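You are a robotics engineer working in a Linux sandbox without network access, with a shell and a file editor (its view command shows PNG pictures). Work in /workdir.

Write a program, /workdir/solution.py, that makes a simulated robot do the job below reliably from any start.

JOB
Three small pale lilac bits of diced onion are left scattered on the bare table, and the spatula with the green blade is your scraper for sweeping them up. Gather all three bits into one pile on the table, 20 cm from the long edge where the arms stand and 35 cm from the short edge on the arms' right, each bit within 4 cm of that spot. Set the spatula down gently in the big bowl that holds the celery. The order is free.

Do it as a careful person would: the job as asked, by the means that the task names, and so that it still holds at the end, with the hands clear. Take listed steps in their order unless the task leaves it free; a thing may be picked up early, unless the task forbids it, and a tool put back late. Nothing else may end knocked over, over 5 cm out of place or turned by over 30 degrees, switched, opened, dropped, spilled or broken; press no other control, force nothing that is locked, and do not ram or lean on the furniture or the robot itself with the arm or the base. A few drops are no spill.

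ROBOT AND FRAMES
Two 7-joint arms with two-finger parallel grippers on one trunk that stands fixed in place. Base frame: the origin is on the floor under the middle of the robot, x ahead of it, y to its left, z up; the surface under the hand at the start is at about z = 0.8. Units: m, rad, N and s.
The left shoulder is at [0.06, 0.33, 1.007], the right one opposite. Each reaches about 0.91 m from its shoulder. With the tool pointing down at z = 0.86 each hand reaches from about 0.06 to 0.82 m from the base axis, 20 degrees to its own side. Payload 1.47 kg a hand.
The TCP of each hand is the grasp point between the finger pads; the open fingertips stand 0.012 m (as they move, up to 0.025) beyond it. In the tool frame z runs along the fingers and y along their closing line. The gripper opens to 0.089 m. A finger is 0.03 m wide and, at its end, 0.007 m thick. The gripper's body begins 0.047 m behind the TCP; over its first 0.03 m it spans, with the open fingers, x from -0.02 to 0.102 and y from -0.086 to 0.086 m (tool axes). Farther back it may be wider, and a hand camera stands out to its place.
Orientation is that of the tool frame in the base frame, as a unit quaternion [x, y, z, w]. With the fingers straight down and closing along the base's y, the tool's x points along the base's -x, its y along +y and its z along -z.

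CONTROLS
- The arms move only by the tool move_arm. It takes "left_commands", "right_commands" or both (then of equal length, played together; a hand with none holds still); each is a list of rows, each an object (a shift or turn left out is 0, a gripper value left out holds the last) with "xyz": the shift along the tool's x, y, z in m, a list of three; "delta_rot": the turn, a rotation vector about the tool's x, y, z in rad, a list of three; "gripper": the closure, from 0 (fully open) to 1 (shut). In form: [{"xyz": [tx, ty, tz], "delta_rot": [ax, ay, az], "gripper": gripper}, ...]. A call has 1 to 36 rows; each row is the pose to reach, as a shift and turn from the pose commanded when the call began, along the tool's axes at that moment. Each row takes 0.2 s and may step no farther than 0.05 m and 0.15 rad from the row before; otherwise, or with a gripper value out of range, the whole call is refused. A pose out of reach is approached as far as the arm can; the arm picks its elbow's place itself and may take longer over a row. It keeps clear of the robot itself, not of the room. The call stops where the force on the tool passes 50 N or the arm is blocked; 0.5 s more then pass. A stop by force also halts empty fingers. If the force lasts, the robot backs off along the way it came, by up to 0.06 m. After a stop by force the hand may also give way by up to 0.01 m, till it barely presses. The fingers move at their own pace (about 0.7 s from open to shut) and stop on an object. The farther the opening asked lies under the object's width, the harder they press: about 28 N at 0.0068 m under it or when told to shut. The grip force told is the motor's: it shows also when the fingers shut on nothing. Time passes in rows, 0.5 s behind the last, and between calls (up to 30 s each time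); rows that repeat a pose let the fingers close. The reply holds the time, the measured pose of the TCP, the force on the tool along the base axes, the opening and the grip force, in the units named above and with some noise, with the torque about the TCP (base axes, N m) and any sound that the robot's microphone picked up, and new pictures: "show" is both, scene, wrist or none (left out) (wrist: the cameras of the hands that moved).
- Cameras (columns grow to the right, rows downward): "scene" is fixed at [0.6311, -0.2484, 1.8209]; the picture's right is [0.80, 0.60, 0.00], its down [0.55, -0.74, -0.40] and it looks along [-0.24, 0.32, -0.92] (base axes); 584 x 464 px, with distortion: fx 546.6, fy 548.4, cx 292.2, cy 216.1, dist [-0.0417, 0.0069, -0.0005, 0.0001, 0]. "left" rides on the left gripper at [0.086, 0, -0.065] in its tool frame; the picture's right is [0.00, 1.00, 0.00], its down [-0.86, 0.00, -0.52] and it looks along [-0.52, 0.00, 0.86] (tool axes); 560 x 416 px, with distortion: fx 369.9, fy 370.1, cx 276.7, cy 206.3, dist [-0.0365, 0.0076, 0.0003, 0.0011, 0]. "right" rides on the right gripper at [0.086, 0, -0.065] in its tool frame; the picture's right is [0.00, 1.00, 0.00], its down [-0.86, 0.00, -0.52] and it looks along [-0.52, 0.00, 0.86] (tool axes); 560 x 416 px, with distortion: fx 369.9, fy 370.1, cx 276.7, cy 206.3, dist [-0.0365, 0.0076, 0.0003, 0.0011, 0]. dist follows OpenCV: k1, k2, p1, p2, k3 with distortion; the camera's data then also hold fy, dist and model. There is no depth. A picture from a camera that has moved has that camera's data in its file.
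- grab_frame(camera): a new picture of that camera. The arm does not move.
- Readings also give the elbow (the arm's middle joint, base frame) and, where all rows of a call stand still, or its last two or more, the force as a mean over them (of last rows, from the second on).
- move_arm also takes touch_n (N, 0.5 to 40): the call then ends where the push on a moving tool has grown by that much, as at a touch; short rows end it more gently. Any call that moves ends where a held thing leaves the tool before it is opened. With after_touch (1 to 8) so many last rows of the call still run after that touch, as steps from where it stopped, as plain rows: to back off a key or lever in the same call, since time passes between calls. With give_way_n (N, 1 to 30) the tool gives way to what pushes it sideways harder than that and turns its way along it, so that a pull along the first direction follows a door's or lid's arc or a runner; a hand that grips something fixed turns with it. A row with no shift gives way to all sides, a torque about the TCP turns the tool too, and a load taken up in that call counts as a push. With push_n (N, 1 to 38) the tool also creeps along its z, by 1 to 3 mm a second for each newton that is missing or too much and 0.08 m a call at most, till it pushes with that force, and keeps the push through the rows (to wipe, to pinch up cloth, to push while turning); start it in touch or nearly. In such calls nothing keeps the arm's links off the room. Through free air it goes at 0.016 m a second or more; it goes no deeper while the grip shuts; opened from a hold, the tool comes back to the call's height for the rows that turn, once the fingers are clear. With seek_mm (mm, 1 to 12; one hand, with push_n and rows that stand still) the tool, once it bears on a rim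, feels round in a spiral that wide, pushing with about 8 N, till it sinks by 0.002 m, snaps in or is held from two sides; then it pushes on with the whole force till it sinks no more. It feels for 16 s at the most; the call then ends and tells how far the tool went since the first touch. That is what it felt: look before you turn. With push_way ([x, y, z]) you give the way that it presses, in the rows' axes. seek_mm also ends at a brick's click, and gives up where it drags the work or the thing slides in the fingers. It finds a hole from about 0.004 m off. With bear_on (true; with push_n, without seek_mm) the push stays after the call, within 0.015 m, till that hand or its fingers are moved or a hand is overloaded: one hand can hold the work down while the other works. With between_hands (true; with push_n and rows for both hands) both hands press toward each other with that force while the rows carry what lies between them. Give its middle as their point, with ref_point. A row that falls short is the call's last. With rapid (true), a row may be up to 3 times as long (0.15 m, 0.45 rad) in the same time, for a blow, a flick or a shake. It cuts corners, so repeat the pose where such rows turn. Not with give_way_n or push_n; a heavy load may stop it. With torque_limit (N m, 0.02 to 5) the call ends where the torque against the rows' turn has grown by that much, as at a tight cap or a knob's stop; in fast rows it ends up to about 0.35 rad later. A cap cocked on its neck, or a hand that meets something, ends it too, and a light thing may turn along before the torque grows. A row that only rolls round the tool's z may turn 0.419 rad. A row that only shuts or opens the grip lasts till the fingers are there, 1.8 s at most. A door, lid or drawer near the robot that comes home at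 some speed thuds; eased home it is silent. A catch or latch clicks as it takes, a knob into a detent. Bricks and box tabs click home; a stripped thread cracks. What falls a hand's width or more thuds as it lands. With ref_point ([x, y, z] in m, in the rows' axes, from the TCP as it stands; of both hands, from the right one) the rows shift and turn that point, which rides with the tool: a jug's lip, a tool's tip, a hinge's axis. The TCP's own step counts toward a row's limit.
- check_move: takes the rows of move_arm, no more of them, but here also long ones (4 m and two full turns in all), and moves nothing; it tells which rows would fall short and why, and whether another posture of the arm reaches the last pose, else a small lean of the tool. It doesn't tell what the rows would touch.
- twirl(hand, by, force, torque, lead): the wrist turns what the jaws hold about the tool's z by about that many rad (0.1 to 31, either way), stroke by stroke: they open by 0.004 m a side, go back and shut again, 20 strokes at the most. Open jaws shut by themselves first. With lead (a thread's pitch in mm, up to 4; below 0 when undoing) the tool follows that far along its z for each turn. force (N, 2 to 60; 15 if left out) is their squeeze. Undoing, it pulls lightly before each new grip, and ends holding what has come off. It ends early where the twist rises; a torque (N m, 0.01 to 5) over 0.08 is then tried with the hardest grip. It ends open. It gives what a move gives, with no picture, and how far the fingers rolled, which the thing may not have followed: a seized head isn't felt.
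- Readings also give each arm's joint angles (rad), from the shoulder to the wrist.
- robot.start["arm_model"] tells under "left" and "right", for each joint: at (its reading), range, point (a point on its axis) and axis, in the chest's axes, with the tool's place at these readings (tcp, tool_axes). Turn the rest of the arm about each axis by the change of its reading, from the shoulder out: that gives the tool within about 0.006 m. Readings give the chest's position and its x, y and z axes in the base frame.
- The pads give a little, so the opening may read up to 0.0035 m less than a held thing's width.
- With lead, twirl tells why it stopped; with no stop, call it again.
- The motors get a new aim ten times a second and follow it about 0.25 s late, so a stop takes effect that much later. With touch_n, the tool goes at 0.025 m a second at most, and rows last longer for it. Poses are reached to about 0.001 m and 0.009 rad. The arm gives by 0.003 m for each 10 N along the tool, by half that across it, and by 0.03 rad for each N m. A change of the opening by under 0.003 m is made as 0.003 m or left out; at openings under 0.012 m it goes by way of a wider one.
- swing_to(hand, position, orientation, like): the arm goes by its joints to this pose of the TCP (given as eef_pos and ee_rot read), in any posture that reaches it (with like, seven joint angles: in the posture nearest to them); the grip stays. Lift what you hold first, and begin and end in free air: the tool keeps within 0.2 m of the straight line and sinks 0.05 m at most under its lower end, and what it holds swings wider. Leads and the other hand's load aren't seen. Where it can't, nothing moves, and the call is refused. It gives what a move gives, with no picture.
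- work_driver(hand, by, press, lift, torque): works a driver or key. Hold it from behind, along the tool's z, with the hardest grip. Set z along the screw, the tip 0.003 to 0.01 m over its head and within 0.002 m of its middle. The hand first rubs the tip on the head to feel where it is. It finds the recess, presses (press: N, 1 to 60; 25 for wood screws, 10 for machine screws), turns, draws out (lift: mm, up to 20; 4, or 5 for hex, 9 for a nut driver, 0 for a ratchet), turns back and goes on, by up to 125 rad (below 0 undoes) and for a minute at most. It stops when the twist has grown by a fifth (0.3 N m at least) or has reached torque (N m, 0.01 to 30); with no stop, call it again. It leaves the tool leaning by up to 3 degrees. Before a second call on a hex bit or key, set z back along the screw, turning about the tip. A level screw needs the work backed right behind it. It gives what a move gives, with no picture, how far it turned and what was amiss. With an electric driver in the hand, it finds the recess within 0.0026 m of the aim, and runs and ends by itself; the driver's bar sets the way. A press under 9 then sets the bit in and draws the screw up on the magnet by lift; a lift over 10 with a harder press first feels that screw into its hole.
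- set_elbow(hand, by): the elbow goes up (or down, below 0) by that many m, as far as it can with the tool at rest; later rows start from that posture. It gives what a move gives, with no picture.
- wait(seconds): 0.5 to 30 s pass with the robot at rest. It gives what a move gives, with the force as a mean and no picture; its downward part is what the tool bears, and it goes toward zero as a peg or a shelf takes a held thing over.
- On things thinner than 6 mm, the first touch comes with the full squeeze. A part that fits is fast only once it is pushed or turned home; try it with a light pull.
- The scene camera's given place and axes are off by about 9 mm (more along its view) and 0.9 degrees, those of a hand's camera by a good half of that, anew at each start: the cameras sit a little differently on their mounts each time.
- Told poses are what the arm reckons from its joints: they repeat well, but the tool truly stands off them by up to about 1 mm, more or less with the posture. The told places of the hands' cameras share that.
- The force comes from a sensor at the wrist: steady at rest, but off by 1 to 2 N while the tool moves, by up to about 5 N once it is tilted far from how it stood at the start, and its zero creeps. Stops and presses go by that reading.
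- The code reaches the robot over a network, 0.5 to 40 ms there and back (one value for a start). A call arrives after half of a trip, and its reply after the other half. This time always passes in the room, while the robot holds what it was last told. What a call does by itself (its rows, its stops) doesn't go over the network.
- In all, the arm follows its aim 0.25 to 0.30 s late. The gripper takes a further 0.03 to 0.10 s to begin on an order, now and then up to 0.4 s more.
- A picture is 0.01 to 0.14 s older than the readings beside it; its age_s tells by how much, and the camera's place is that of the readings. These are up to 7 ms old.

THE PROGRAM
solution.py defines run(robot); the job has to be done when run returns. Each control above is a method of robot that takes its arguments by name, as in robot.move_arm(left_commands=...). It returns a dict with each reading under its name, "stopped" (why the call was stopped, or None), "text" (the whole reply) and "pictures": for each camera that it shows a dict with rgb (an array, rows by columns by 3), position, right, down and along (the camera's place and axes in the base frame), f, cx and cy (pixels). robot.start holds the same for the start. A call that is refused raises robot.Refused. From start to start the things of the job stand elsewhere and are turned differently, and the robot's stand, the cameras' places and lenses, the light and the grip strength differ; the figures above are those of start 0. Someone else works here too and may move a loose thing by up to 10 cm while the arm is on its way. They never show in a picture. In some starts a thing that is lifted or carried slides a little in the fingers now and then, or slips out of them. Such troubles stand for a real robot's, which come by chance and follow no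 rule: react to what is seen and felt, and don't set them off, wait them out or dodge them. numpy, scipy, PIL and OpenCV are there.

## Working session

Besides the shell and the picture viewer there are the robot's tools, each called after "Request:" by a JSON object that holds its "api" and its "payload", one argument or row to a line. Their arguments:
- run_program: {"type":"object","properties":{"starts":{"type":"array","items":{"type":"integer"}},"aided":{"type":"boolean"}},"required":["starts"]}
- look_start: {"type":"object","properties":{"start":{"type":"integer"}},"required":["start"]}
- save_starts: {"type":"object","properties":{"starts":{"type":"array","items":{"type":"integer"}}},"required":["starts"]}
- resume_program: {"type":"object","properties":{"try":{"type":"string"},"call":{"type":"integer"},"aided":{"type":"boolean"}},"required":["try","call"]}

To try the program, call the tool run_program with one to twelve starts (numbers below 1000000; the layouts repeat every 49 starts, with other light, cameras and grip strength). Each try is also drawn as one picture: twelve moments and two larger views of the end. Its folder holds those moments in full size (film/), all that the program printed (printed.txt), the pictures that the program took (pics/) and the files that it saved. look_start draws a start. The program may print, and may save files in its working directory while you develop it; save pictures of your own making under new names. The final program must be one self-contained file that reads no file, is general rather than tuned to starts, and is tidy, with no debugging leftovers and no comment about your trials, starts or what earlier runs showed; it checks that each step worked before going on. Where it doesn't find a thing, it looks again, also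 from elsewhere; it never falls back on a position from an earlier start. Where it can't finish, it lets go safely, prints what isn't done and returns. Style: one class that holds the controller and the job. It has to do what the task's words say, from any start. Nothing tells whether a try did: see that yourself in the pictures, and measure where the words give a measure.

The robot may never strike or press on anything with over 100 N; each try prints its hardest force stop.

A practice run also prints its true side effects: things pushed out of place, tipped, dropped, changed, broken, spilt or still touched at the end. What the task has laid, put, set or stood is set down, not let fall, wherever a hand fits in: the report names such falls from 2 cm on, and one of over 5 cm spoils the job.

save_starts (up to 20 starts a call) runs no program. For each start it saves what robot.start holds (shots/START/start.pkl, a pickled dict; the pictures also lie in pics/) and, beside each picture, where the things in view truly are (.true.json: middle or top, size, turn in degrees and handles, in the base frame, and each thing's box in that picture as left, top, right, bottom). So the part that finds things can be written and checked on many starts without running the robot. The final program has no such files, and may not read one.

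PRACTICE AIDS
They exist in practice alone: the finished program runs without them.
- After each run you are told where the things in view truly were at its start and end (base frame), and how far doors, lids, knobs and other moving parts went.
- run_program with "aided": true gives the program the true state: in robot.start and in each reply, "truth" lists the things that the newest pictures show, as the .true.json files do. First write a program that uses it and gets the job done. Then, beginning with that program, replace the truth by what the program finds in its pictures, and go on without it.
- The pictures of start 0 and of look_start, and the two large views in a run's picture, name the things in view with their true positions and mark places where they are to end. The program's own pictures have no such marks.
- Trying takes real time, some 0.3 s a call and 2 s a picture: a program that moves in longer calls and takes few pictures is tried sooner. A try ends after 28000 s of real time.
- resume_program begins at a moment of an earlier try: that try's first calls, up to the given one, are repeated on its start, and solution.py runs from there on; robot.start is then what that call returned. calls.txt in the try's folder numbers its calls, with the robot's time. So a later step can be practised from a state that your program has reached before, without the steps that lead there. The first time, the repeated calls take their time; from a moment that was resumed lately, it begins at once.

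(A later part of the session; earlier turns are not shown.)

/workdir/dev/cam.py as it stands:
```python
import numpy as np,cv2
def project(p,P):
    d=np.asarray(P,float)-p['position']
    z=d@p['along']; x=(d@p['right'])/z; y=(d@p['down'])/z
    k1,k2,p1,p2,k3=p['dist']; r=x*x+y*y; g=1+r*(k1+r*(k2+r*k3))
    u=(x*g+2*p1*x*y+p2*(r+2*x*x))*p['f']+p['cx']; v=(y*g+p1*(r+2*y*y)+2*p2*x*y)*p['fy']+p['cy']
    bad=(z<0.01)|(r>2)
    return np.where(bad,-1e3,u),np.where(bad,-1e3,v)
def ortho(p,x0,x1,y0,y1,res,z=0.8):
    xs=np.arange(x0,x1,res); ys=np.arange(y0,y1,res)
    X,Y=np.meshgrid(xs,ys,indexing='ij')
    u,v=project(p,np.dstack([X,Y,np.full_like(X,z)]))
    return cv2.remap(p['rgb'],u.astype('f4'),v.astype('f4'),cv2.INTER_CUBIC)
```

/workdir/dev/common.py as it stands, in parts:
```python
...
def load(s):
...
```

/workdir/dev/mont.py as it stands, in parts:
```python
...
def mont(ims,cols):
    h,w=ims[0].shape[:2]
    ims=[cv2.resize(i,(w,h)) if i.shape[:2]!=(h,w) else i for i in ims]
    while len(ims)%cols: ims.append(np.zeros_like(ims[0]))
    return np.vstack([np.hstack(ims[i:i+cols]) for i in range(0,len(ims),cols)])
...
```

Request:
{"api": "run_program", "payload": {
  "starts": [1,8,13,16,17,19,24,29,33,36,39,44],
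  "aided": true
}}

```text
start 1: the program ran to its end; ended at 25 s after 19 calls; force stops 0; side effects: none; picture: runs/012_start1/film.png
truly, at the start (base frame, m): silicone spatula middle [0.369, 0.173, 0.806], turned -50.0 degrees; onion piece middle [0.449, -0.22, 0.801], turned -20.0 degrees; plank table top [0.72, 0.41, 0.8], turned -90.0 degrees; onion piece middle [0.378, -0.376, 0.801], turned -15.0 degrees; onion piece middle [0.424, -0.269, 0.802], turned 53.0 degrees; enamel bowl middle [0.721, 0.105, 0.849], turned -90.0 degrees
truly, at the end (base frame, m): silicone spatula middle [0.369, 0.173, 0.806], turned -50.0 degrees; onion piece middle [0.449, -0.22, 0.801], turned -20.0 degrees; plank table top [0.72, 0.41, 0.8], turned -90.0 degrees; onion piece middle [0.378, -0.376, 0.801], turned -15.0 degrees; onion piece middle [0.424, -0.269, 0.802], turned 53.0 degrees; enamel bowl middle [0.721, 0.105, 0.849], turned -90.0 degrees

start 8: the program ran to its end; ended at 26 s after 19 calls; force stops 0; side effects: none; picture: runs/012_start8/film.png
truly, at the start (base frame, m): silicone spatula middle [0.451, 0.273, 0.806], turned 123.0 degrees; onion piece middle [0.249, 0.124, 0.801], turned -11.0 degrees; plank table top [0.72, 0.46, 0.8], turned -90.0 degrees; onion piece middle [0.602, -0.197, 0.802], turned -179.0 degrees; enamel bowl middle [0.721, 0.155, 0.849], turned -90.0 degrees
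truly, at the end (base frame, m): silicone spatula middle [0.451, 0.273, 0.806], turned 123.0 degrees; onion piece middle [0.602, -0.197, 0.802], turned -179.0 degrees; enamel bowl middle [0.721, 0.155, 0.849], turned -90.0 degrees

start 13: the program ran to its end; ended at 25 s after 19 calls; force stops 0; side effects: none; picture: runs/012_start13/film.png
truly, at the start (base frame, m): silicone spatula middle [0.518, 0.147, 0.806], turned -90.0 degrees; plank table top [0.72, 0.46, 0.8], turned -90.0 degrees; onion piece middle [0.588, -0.284, 0.801], turned 110.0 degrees; onion piece middle [0.365, -0.017, 0.802], turned 167.0 degrees; enamel bowl middle [0.721, 0.155, 0.849], turned -90.0 degrees
truly, at the end (base frame, m): silicone spatula middle [0.518, 0.147, 0.806], turned -90.0 degrees; plank table top [0.72, 0.46, 0.8], turned -90.0 degrees; onion piece middle [0.588, -0.284, 0.801], turned 110.0 degrees; onion piece middle [0.365, -0.017, 0.802], turned 167.0 degrees; enamel bowl middle [0.721, 0.155, 0.849], turned -90.0 degrees

start 16: the program ran to its end; ended at 24 s after 19 calls; force stops 0; side effects: none; picture: runs/012_start16/film.png
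truly, at the start (base frame, m): silicone spatula middle [0.354, 0.385, 0.806], turned -158.0 degrees; plank table top [0.77, 0.46, 0.8], turned -90.0 degrees; onion piece middle [0.598, 0.094, 0.802], turned 94.0 degrees; enamel bowl middle [0.771, 0.155, 0.849], turned -90.0 degrees
truly, at the end (base frame, m): silicone spatula middle [0.354, 0.385, 0.806], turned -158.0 degrees; onion piece middle [0.275, -0.4, 0.801], turned 110.0 degrees; onion piece middle [0.598, 0.094, 0.802], turned 94.0 degrees; enamel bowl middle [0.771, 0.155, 0.849], turned -90.0 degrees

start 17: the program ran to its end; ended at 24 s after 19 calls; force stops 0; side effects: none; picture: runs/012_start17/film.png
truly, at the start (base frame, m): silicone spatula middle [0.496, 0.082, 0.806], turned -143.0 degrees; onion piece middle [0.411, 0.193, 0.801], turned 91.0 degrees; onion piece middle [0.236, -0.271, 0.801], turned -33.0 degrees; onion piece middle [0.471, -0.137, 0.802], turned -65.0 degrees; enamel bowl middle [0.771, 0.205, 0.849], turned -90.0 degrees
truly, at the end (base frame, m): silicone spatula middle [0.496, 0.082, 0.806], turned -143.0 degrees; onion piece middle [0.411, 0.193, 0.801], turned 91.0 degrees; onion piece middle [0.236, -0.271, 0.801], turned -33.0 degrees; onion piece middle [0.471, -0.137, 0.802], turned -65.0 degrees; enamel bowl middle [0.771, 0.205, 0.849], turned -90.0 degrees

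start 19: the program ran to its end; ended at 26 s after 19 calls; force stops 0; side effects: none; picture: runs/012_start19/film.png
truly, at the start (base frame, m): silicone spatula middle [0.41, 0.363, 0.806], turned 42.0 degrees; onion piece middle [0.496, -0.21, 0.801], turned -54.0 degrees; onion piece middle [0.435, -0.457, 0.801], turned -172.0 degrees; onion piece middle [0.557, -0.362, 0.802], turned 80.0 degrees; enamel bowl middle [0.721, 0.105, 0.849], turned -90.0 degrees
truly, at the end (base frame, m): silicone spatula middle [0.41, 0.363, 0.806], turned 42.0 degrees; onion piece middle [0.496, -0.21, 0.801], turned -54.0 degrees; onion piece middle [0.435, -0.457, 0.801], turned -172.0 degrees; onion piece middle [0.557, -0.362, 0.802], turned 80.0 degrees; enamel bowl middle [0.721, 0.105, 0.849], turned -90.0 degrees; wooden spoon middle [0.3, 0.9, 0.808], turned -90.0 degrees

start 24: the program ran to its end; ended at 25 s after 19 calls; force stops 0; side effects: none; picture: runs/012_start24/film.png
truly, at the start (base frame, m): silicone spatula middle [0.352, 0.374, 0.806], turned -7.0 degrees; onion piece middle [0.327, 0.133, 0.801], turned -77.0 degrees; plank table top [0.72, 0.41, 0.8], turned -90.0 degrees; onion piece middle [0.439, -0.091, 0.801], turned -6.0 degrees; onion piece middle [0.623, -0.073, 0.802], turned -113.0 degrees; enamel bowl middle [0.721, 0.106, 0.849], turned -90.0 degrees
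truly, at the end (base frame, m): silicone spatula middle [0.352, 0.374, 0.806], turned -7.0 degrees; onion piece middle [0.327, 0.133, 0.801], turned -77.0 degrees; plank table top [0.72, 0.41, 0.8], turned -90.0 degrees; onion piece middle [0.439, -0.091, 0.801], turned -6.0 degrees; onion piece middle [0.623, -0.073, 0.802], turned -113.0 degrees; enamel bowl middle [0.721, 0.106, 0.849], turned -90.0 degrees

start 29: the program ran to its end; ended at 27 s after 19 calls; force stops 0; side effects: none; picture: runs/012_start29/film.png
truly, at the start (base frame, m): silicone spatula middle [0.246, 0.302, 0.806], turned 119.0 degrees; onion piece middle [0.29, 0.106, 0.801], turned 166.0 degrees; plank table top [0.72, 0.46, 0.8], turned -90.0 degrees; onion piece middle [0.213, -0.307, 0.801], turned -98.0 degrees; onion piece middle [0.531, -0.227, 0.802], turned -91.0 degrees; enamel bowl middle [0.721, 0.155, 0.849], turned -90.0 degrees
truly, at the end (base frame, m): silicone spatula middle [0.246, 0.302, 0.806], turned 119.0 degrees; onion piece middle [0.213, -0.307, 0.801], turned -98.0 degrees; onion piece middle [0.531, -0.227, 0.802], turned -91.0 degrees; enamel bowl middle [0.721, 0.155, 0.849], turned -90.0 degrees

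start 33: the program ran to its end; ended at 26 s after 19 calls; force stops 0; side effects: none; picture: runs/012_start33/film.png
truly, at the start (base frame, m): silicone spatula middle [0.319, 0.114, 0.806], turned 62.0 degrees; plank table top [0.72, 0.51, 0.8], turned -90.0 degrees; onion piece middle [0.551, -0.191, 0.801], turned 59.0 degrees; onion piece middle [0.591, 0.006, 0.802], turned 13.0 degrees; enamel bowl middle [0.721, 0.205, 0.849], turned -90.0 degrees
truly, at the end (base frame, m): silicone spatula middle [0.319, 0.114, 0.806], turned 62.0 degrees; plank table top [0.72, 0.51, 0.8], turned -90.0 degrees; onion piece middle [0.551, -0.191, 0.801], turned 59.0 degrees; onion piece middle [0.591, 0.006, 0.802], turned 13.0 degrees; enamel bowl middle [0.721, 0.205, 0.849], turned -90.0 degrees

start 36: the program ran to its end; ended at 26 s after 19 calls; force stops 0; side effects: none; picture: runs/012_start36/film.png
truly, at the start (base frame, m): silicone spatula middle [0.41, 0.013, 0.806], turned 43.0 degrees; plank table top [0.72, 0.41, 0.8], turned -90.0 degrees; onion piece middle [0.313, -0.468, 0.801], turned -84.0 degrees; onion piece middle [0.712, -0.07, 0.802], turned -143.0 degrees; enamel bowl middle [0.721, 0.105, 0.849], turned -90.0 degrees
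truly, at the end (base frame, m): silicone spatula middle [0.41, 0.013, 0.806], turned 43.0 degrees; onion piece middle [0.313, -0.468, 0.801], turned -84.0 degrees; onion piece middle [0.712, -0.07, 0.802], turned -143.0 degrees; enamel bowl middle [0.721, 0.105, 0.849], turned -90.0 degrees

start 39: the program ran to its end; ended at 24 s after 19 calls; force stops 0; side effects: none; picture: runs/012_start39/film.png
truly, at the start (base frame, m): silicone spatula middle [0.286, 0.365, 0.806], turned 162.0 degrees; plank table top [0.72, 0.51, 0.8], turned -90.0 degrees; onion piece middle [0.576, 0.012, 0.802], turned 174.0 degrees; enamel bowl middle [0.721, 0.205, 0.849], turned -90.0 degrees
truly, at the end (base frame, m): silicone spatula middle [0.286, 0.365, 0.806], turned 162.0 degrees; plank table top [0.72, 0.51, 0.8], turned -90.0 degrees; onion piece middle [0.227, -0.28, 0.801], turned 142.0 degrees; onion piece middle [0.576, 0.012, 0.802], turned 174.0 degrees; enamel bowl middle [0.721, 0.205, 0.849], turned -90.0 degrees

start 44: the program ran to its end; ended at 26 s after 19 calls; force stops 0; side effects: none; picture: runs/012_start44/film.png
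truly, at the start (base frame, m): silicone spatula middle [0.336, 0.165, 0.806], turned 179.0 degrees; onion piece middle [0.33, 0.242, 0.801], turned 125.0 degrees; plank table top [0.72, 0.46, 0.8], turned -90.0 degrees; onion piece middle [0.601, -0.313, 0.801], turned 154.0 degrees; onion piece middle [0.44, -0.031, 0.802], turned 177.0 degrees; enamel bowl middle [0.721, 0.155, 0.849], turned -90.0 degrees
truly, at the end (base frame, m): silicone spatula middle [0.336, 0.165, 0.806], turned 179.0 degrees; onion piece middle [0.33, 0.242, 0.801], turned 125.0 degrees; plank table top [0.72, 0.46, 0.8], turned -90.0 degrees; onion piece middle [0.601, -0.313, 0.801], turned 154.0 degrees; onion piece middle [0.44, -0.031, 0.802], turned 177.0 degrees; enamel bowl middle [0.721, 0.155, 0.849], turned -90.0 degrees
```

```bash
cd /workdir/dev; cat > data.py <<'E'
import glob,pickle,numpy as np
def sets():
    for f in sorted(glob.glob('/workdir/runs/01[12]_*/shots.pkl')):
        sh=pickle.load(open(f,'rb')); th={}
        for tag,c,p,l in sh:
            for t in l['truth']: th[(t['name'],tuple(t.get('centre',t.get('top'))))]=t
        yield int(f.split('start')[1].split('/')[0]),sh,list(th.values())
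E
cat > t1.py <<'E'
from data import *; from cam import *; from mont import mont
ims=[];sp=[]
for s,sh,th in sets():
    bits=sorted([t for t in th if 'onion' in t['name']],key=lambda t:t['size'][0])
    S=[t for t in th if 'spat' in t['name']][0]
    row=[]
    for t in bits:
        n=0
        for tag,c,p,l in sh[3:]:
            u,v=project(p,np.array(t['centre']))
            if 20<u<540 and 20<v<285 and n<1:
                x,y=t['centre'][:2]; o=ortho(p,x-0.025,x+0.025,y-0.025,y+0.025,0.0005)[:100,:100]; n+=1
                g=o[...,2].astype(float); m=g>(np.median(g)+g.max())/2
                row.append((o[m].mean(0).astype(int).tolist(),np.median(o.reshape(-1,3),0).astype(int).tolist(),int(m.sum()/4),((np.argwhere(m).mean(0)-50)/2).round().astype(int).tolist()))
                ims.append(o[:,:,::-1])
    print(s,len(bits),str(row).replace(' ',''))
cv2.imwrite('v.png',mont(ims,12))
E
python3 t1.py
```

```text
20 3 [([194,216,237],[91,86,81],110,[-3,-1]),([176,185,228],[93,94,95],121,[-5,1]),([180,186,233],[105,103,95],179,[2,-3])]
26 3 [([160,165,179],[80,68,60],112,[-1,-9]),([142,145,180],[72,66,62],110,[-2,0]),([208,212,242],[106,101,99],169,[-6,0])]
35 3 [([181,191,217],[78,68,61],117,[-9,4]),([140,140,175],[75,66,62],123,[-2,2]),([162,160,203],[85,81,78],183,[3,4])]
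46 3 [([156,165,176],[73,65,60],104,[-5,-4]),([141,139,171],[74,65,62],126,[-7,-5]),([128,125,157],[67,65,64],173,[-5,-3])]
5 3 [([191,211,237],[89,84,85],105,[1,9]),([150,154,191],[49,52,58],122,[4,11]),([137,139,178],[69,69,72],174,[3,9])]
7 3 [([164,178,200],[73,68,66],101,[-7,9]),([132,136,169],[41,43,47],115,[-4,6]),([137,139,182],[60,58,58],182,[-1,9])]
1 3 [([201,219,233],[108,105,95],101,[-1,5]),([157,162,197],[81,79,77],119,[1,5]),([179,183,219],[100,97,91],159,[0,5])]
13 4 [([170,180,195],[84,74,68],118,[2,-1]),([137,136,165],[60,60,59],130,[4,0]),([163,172,220],[77,78,78],194,[-11,-1])]
16 3 [([228,233,240],[106,93,87],107,[-3,0]),([144,141,173],[71,62,58],111,[-5,-1]),([165,157,202],[49,49,54],191,[9,-6])]
17 3 [([209,220,234],[90,79,73],104,[-4,8]),([159,157,192],[84,75,72],126,[-3,4]),([163,159,195],[93,87,80],173,[0,1])]
19 3 [([196,208,224],[97,93,89],110,[-2,2]),([168,167,201],[102,92,81],125,[-3,2]),([172,170,209],[71,71,74],182,[-3,1])]
24 4 [([134,112,148],[77,68,65],29,[3,5]),([138,145,165],[62,54,51],102,[-1,0]),([139,138,171],[80,73,66],108,[-3,-4]),([134,133,170],[63,62,63],173,[-7,-3])]
29 3 [([208,217,225],[102,95,91],107,[5,1]),([198,200,233],[117,108,103],126,[-6,4]),([205,207,237],[94,99,106],188,[-3,5])]
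33 3 [([169,179,199],[75,71,70],104,[-2,-3]),([144,140,170],[52,52,55],131,[9,0]),([137,134,169],[46,45,46],182,[5,-7])]
36 3 [([180,198,225],[82,76,73],103,[1,1]),([137,133,165],[69,58,53],128,[-2,3]),([128,121,153],[66,62,62],184,[5,4])]
39 3 [([198,212,229],[99,87,78],117,[0,3]),([166,166,202],[97,88,83],118,[2,2]),([167,166,209],[62,62,63],178,[-4,8])]
44 3 [([199,217,232],[99,94,91],116,[-4,-3]),([149,147,181],[79,76,76],118,[-9,-4]),([171,174,222],[97,94,85],189,[-5,-7])]
8 3 [([188,205,225],[92,86,80],110,[-2,-6]),([182,180,217],[91,80,74],115,[6,3]),([166,162,200],[79,74,71],170,[5,2])]
```

View /workdir/dev/v.png

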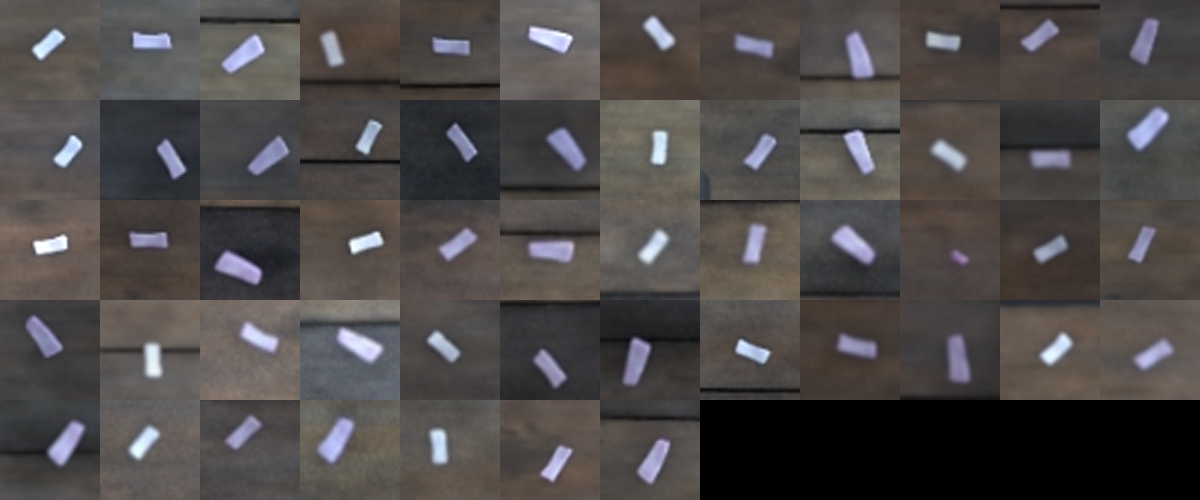

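```bash
cd /workdir/dev; python3 -c "
from data import *
seen=set()
for s,sh,th in sets():
    T=[t for t in th if 'table' in t['name']][0]['top']
    for t in th:
        if 'table' in t['name'] or 'spat' in t['name']: continue
        if 'onion p' in t['name'] and t['size'][0]>0.015 and t['centre'][1]<0.35: continue
        k=(t['name'],round(t['centre'][0]-T[0]+0.72,2),round(t['centre'][1]-T[1]+0.46,2))
        if k not in seen: seen.add(k); print(s,k,t['centre'][2],t['size'],t['yaw'],t['foot_top_z'])
"
cat > p_vision.py <<'E'
"""Sweep three bits of onion into a pile with the spatula, then lay the spatula in the bowl."""
import itertools

import cv2
import numpy as np
from scipy import ndimage
from scipy.optimize import least_squares, minimize
from scipy.spatial.transform import Rotation

TABLE = 0.8
SPOT = (0.20, 0.35)             # the pile's distance from the near and from the right edge
SIDE = {"left": 1, "right": -1}
OTHER = {"left": "right", "right": "left"}
CAMERA = np.array([0.086, 0.0, -0.065])

BIT_COUNT = 3
BIT_AREA = (60e-6, 700e-6)      # from the smallest bit to all three in a heap
BLADE, BLADE_HALF, HANDLE_HALF, LENGTH, THICK = 0.108, 0.027, 0.0085, 0.272, 0.013
BOWL_RADIUS, BOWL_RIM = 0.127, TABLE + 0.099
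CELERY_TOP = TABLE + 0.05
TALL = TABLE + 0.175            # height allowed for whatever else stands on the table


# ---------------------------------------------------------------- geometry

def unit(angle):
    return np.array([np.cos(angle), np.sin(angle)])


def bearing(vector):
    return np.arctan2(vector[1], vector[0])


def wrap(angle):
    return (angle + np.pi) % (2 * np.pi) - np.pi


def at_height(xy, z):
    xy = np.asarray(xy, float)
    return np.concatenate([xy, np.broadcast_to(z, xy.shape[:-1])[..., None]], axis=-1)


def lattice(origin, xs, ys, angle=0.0):
    """Points of a plane grid, rows along `angle` and columns to the left of it."""
    return origin + xs[:, None, None] * unit(angle) + ys[None, :, None] * unit(angle + np.pi / 2)


def axes_of(pose):
    """Tool axes of a pose [x, y, z, heading, pitch, roll].

    With no pitch or roll the fingers point down and the tool's x, the camera's side, lies along
    the heading. Pitch swings the fingers toward the heading; roll turns them about the tool's x.
    """
    angles = np.asarray(pose, float)[..., 3:] * [1, -1, 1] + [0, 0, np.pi]
    return Rotation.from_euler("ZYX", angles).as_matrix()


def pose_with(point, place, heading, pitch=0.0, roll=0.0):
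    """The pose that brings `point`, given in the tool frame, to `place`."""
    pose = np.array([0, 0, 0, heading, pitch, roll], float)
    pose[:3] = place - axes_of(pose) @ point
    return pose


def raised(pose, height):
    return pose + [0, 0, height, 0, 0, 0]


def segment_distance(points, start, end):
    line = end - start
    share = np.clip((points - start) @ line / (line @ line), 0, 1)
    return np.linalg.norm(points - start - share[..., None] * line, axis=-1)


# ---------------------------------------------------------------- pictures

def camera_axes(view):
    return np.column_stack([view["right"], view["down"], view["along"]])


def project(view, points):
    local = (points - view["position"]) @ camera_axes(view)
    depth = np.maximum(local[..., 2], 1e-3)
    x, y = np.clip(local[..., 0] / depth, -1.5, 1.5), np.clip(local[..., 1] / depth, -1.5, 1.5)
    k1, k2, p1, p2, k3 = view["dist"]
    r = x * x + y * y
    gain = 1 + r * (k1 + r * (k2 + r * k3))
    u = (x * gain + 2 * p1 * x * y + p2 * (r + 2 * x * x)) * view["f"] + view["cx"]
    v = (y * gain + 2 * p2 * x * y + p1 * (r + 2 * y * y)) * view["fy"] + view["cy"]
    return u.astype(np.float32), v.astype(np.float32)


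def sample(view, points):
    """Colours at a grid of points in space, and where the camera has a free sight of them."""
    u, v = project(view, points)
    colour = cv2.remap(view["rgb"], u, v, cv2.INTER_LINEAR, borderMode=cv2.BORDER_REPLICATE)
    return colour.astype(np.float32) + 1, cv2.remap(view["clear"], u, v, cv2.INTER_NEAREST) > 0


def sees(view, xy, margin=0.015):
    ring = margin * unit(np.arange(8) * np.pi / 4).T
    return sample(view, at_height(np.reshape(xy, (-1, 1, 2)) + ring, TABLE))[1].all(axis=1)


def make_view(picture, opening, holding):
    """A hand camera's picture, with the part that the fingers and the handle leave clear."""
    view = dict(picture)
    tool = dict(view, position=CAMERA, right=[0, 1, 0], down=[-0.856, 0, -0.517],
                along=[-0.517, 0, 0.856])
    inner, reach = opening / 2 - 0.006, 0.029 - 0.13 * opening
    boxes = [((-0.02, 0.02), (s * inner, s * (inner + 0.03)), (-0.03, reach)) for s in (1, -1)]
    if holding:
        boxes += [((-0.02, 0.12), (-0.016, 0.016), (0.012, 0.03)),
                  ((-0.02, 0.02), (-0.06, 0.06), (-0.03, -0.005))]
    clear = np.zeros(view["rgb"].shape[:2], np.uint8)
    clear[2:-2, 2:-2] = 1
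    for box in boxes:
        corners = np.column_stack(project(tool, np.array(list(itertools.product(*box)))))
        cv2.fillConvexPoly(clear, cv2.convexHull(corners.astype(np.int32)), 0)
    view["clear"] = clear
    return view


def remount(view, error):
    """The view with its camera shifted and turned by `error`, given in the camera's axes."""
    axes = camera_axes(view)
    right, down, along = (axes @ Rotation.from_rotvec(error[3:]).as_matrix()).T
    return dict(view, position=view["position"] + axes @ error[:3], right=right, down=down, along=along)


def carry_over(view, other, xy):
    """Where table points seen in `view` lie if its picture was truly taken as `other`."""
    rays = (at_height(xy, TABLE) - view["position"]) @ camera_axes(view) @ camera_axes(other).T
    return other["position"][:2] + rays[:, :2] * (TABLE - other["position"][2]) / rays[:, 2:]


def grain(colour, sigma):
    light = np.log(colour.mean(axis=2) + 8)
    return cv2.GaussianBlur(light, (0, 0), 0.8) - cv2.GaussianBlur(light, (0, 0), sigma)


def parabola_peak(left, middle, right):
    return 0.5 * (left - right) / min(left - 2 * middle + right, -1e-9)


def match_grain(first, second, half=20, slack=18):
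    """Pairs of cells that show the same wood in two top views."""
    (image, seen), (other, other_seen) = first, second
    wide = half + slack
    usable = (ndimage.minimum_filter(seen, 2 * half + 1, mode="constant")
              & ndimage.minimum_filter(other_seen, 2 * wide + 1, mode="constant"))
    pairs = []
    for i, j in np.argwhere(usable[::half, ::half]) * half:
        score = cv2.matchTemplate(other[i - wide:i + wide + 1, j - wide:j + wide + 1],
                                  image[i - half:i + half + 1, j - half:j + half + 1],
                                  cv2.TM_CCOEFF_NORMED)
        a, b = np.unravel_index(score.argmax(), score.shape)
        if score[a, b] < 0.55 or min(a, b) == 0 or max(a, b) == 2 * slack:
            continue
        fine = parabola_peak(*score[a - 1:a + 2, b]), parabola_peak(*score[a, b - 1:b + 2])
        best = score[a, b]
        score[max(a - 4, 0):a + 5, max(b - 4, 0):b + 5] = -1
        if best - score.max() > 0.04:
            pairs.append([(i, j), (i + a - slack + fine[0], j + b - slack + fine[1])])
    return np.array(pairs)


def mount_errors(views, cell=0.0015):
    """How each hand's camera sits off its told place, from the wood grain in overlapping views."""
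    corner = np.array([0.15, -0.6])
    grid = at_height(lattice(corner, np.arange(0, 0.75, cell), np.arange(0, 1.3, cell)), TABLE)
    tops = [(grain(colour, 6), seen) for colour, seen in (sample(view, grid) for view in views)]
    links = []
    for i, j in itertools.combinations(range(len(views)), 2):
        pairs = match_grain(tops[i], tops[j])
        if len(pairs):
            links.append((i, j, corner + cell * pairs[:, 0], corner + cell * pairs[:, 1]))
    spread = np.repeat([0.003, 0.006], 3)

    def errors(guess):
        return {"left": guess[:6] * spread, "right": guess[6:] * spread}

    def misfit(guess):
        true = [remount(view, errors(guess)[view["hand"]]) for view in views]
        gaps = [carry_over(views[i], true[i], a) - carry_over(views[j], true[j], b)
                for i, j, a, b in links]
        return np.concatenate([gap.ravel() / 0.002 for gap in gaps] + [guess])

    guess = np.zeros(12)
    for loss, scale in (("soft_l1", 1.0), ("cauchy", 0.7)):
        guess = least_squares(misfit, guess, loss=loss, f_scale=scale).x
    return errors(guess)
E
cat > t2.py <<'E'
from data import *; import time
exec(open('p_vision.py').read())
from cam import ortho
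def views_of(sh): return [dict(make_view(p,0.0887,False),hand=c) for tag,c,p,l in sh if c!='scene']
if __name__=='__main__':
  out={}
  for s,sh,th in sets():
    V=views_of(sh); t0=time.time(); E=mount_errors(V); dt=time.time()-t0
    V=[remount(v,E[v['hand']]) for v in V]; out[s]=(V,th)
    errs={'left':[],'right':[]}
    for t in th:
        if 'onion p' not in t['name'] or t['size'][0]<0.015: continue
        for v in V:
            if sees(v,t['centre'][:2],0.03)[0]:
                a=np.arange(-.025,.025,.0005); G=lattice(np.array(t['centre'][:2]),a,a); o,_=sample(v,at_height(G,0.8025))
                g=o[...,2]; m=g>(np.median(g)+g.max())/2
                errs[v['hand']].append(G[m].mean(0)-t['centre'][:2])
    print(s,'%.1fs'%dt,*[(h,len(e),(np.mean(e,0)*1e3).round(1).tolist(),float((np.abs(e).max()*1e3).round(1))) for h,e in errs.items() if e],(E['left']*1e3).round(0),(E['right']*1e3).round(0))
  pickle.dump(out,open('cal.pkl','wb'))
E
python3 t2.py
```

```text
20 ('enamel bowl', 0.72, 0.15) 0.849 [0.254, 0.254, 0.099] -90.0 [0.8, 0.899]
20 ('celery stick', 0.72, 0.17) 0.838 [0.2, 0.034, 0.021] -92.0 [0.808, 0.868]
20 ('celery stick', 0.67, 0.15) 0.808 [0.07, 0.022, 0.008] -92.0 [0.804, 0.812]
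20 ('celery stick', 0.74, 0.15) 0.808 [0.105, 0.024, 0.009] -91.0 [0.804, 0.813]
20 ('celery stick', 0.77, 0.15) 0.808 [0.085, 0.022, 0.008] -89.0 [0.804, 0.812]
20 ('poblano pepper', 0.89, 0.35) 0.825 [0.136, 0.063, 0.051] -89.0 [0.797, 0.854]
20 ('casserole lid', 0.82, -0.22) 0.934 [0.245, 0.245, 0.06] -10.0 [0.904, 0.965]
20 ('dutch oven', 0.82, -0.22) 0.856 [0.308, 0.243, 0.111] -10.0 [0.8, 0.911]
26 ('enamel bowl', 0.72, 0.16) 0.849 [0.254, 0.254, 0.099] -90.0 [0.8, 0.899]
26 ('celery stick', 0.67, 0.16) 0.808 [0.07, 0.022, 0.008] -92.0 [0.804, 0.812]
26 ('poblano pepper', 0.93, 0.42) 0.83 [0.12, 0.071, 0.061] -89.0 [0.799, 0.862]
26 ('wooden spoon', 0.3, 0.95) 0.808 [0.299, 0.048, 0.016] -90.0 [0.8, 0.816]
13 ('onion piece', 0.75, 0.57) 0.801 [0.008, 0.01, 0.003] 4.0 [0.8, 0.803]
20 1.6s ('left', 1, [0.7, 0.1], 0.7) ('right', 9, [-0.8, 0.5], 1.6) [ 1.  3. -0.  9. -6.  0.] [ 1. -2.  7. -0. -6. -5.]
26 1.5s ('left', 1, [-0.3, 0.8], 0.8) ('right', 3, [-0.1, 0.5], 0.9) [ -3.   4.  -1. -13.   7.  -4.] [ 6. -0. -9. -4.  1.  7.]
35 1.6s ('left', 4, [-0.4, 1.0], 1.4) ('right', 9, [-0.3, 0.8], 1.4) [-5. -2.  8. 12. -8. -3.] [-0. -2.  3. -9. -2.  4.]
46 1.5s ('right', 9, [-0.6, 0.5], 1.1) [ 0. -1.  2. -4.  0.  2.] [ 2. -5.  1. -3.  4.  8.]
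5 1.6s ('left', 1, [1.3, -0.1], 1.3) ('right', 6, [0.1, 0.9], 1.3) [ -4. -10.  -9.  -5.   1.   8.] [ -1.   1.   1. -13.  -3.   9.]
7 1.5s ('left', 3, [0.6, 1.4], 1.5) ('right', 8, [-0.2, 0.4], 0.9) [-3. -3. -6.  4.  3.  1.] [-1.  2.  5. -7. 15. -3.]
1 1.6s ('right', 12, [-1.1, 0.1], 1.4) [  4.  -2.   2. -14.  -5.   2.] [  1.  -0.  -3. -10.  -3.  -2.]
13 1.6s ('left', 2, [-1.1, 1.2], 1.6) ('right', 8, [-0.4, 0.1], 3.1) [-0.  3.  6.  4. -4. -9.] [-6.  8.  7. 16.  0.  5.]
16 1.8s ('left', 3, [-1.1, 0.5], 1.3) ('right', 4, [-0.0, -0.0], 0.5) [  6.  -3.   3. -11.   3. -13.] [-0.  1.  4.  3.  3.  3.]
17 1.7s ('left', 3, [-0.2, -0.7], 0.8) ('right', 7, [-0.1, -0.1], 1.3) [-2. -7. -6.  3. -3. -1.] [-5. -1. -0. -5. 11.  0.]
19 1.7s ('right', 9, [-0.4, 0.8], 1.1) [-0. -1.  5.  2.  7.  1.] [ 2.  1.  1. -2.  1.  2.]
24 1.7s ('left', 3, [0.5, -0.7], 1.7) ('right', 8, [-0.6, 0.1], 1.3) [-9. -4.  1. -3. 19.  7.] [  3.  -2. -12.   4.  -6.   6.]
29 1.7s ('left', 2, [-0.1, 0.5], 0.8) ('right', 6, [0.1, 1.0], 1.4) [ 0.  0. -1.  3. 11.  2.] [  1.  -1.   5. -10.  -2.   8.]
33 1.7s ('left', 3, [0.6, -1.7], 2.0) ('right', 6, [0.4, 0.7], 1.3) [-1.  0.  7. -1.  1. -1.] [  0.   0.   3.   1. -13.   3.]
36 1.7s ('left', 1, [-0.5, 1.0], 1.0) ('right', 4, [0.0, -0.4], 1.0) [ 2. -1.  1. -2. -0. -3.] [ -2.  -1.   8. -11.  -3.  -3.]
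39 1.6s ('left', 3, [-1.7, 1.4], 2.5) ('right', 7, [-1.6, 0.6], 1.9) [ 1.  2. -3. 11. -6.  8.] [-3.  1. -5. -3.  1.  2.]
44 1.9s ('left', 4, [0.2, -1.2], 1.8) ('right', 8, [0.0, 0.2], 1.2) [-4. -0.  3. -5.  2.  9.] [ 7.  0. -4.  9.  5.  4.]
8 1.7s ('left', 1, [-0.5, 0.4], 0.5) ('right', 4, [0.4, 0.8], 1.4) [-2.  2. -0. -8.  3. -3.] [-5. -2. -4. -7. -2. -5.]
```

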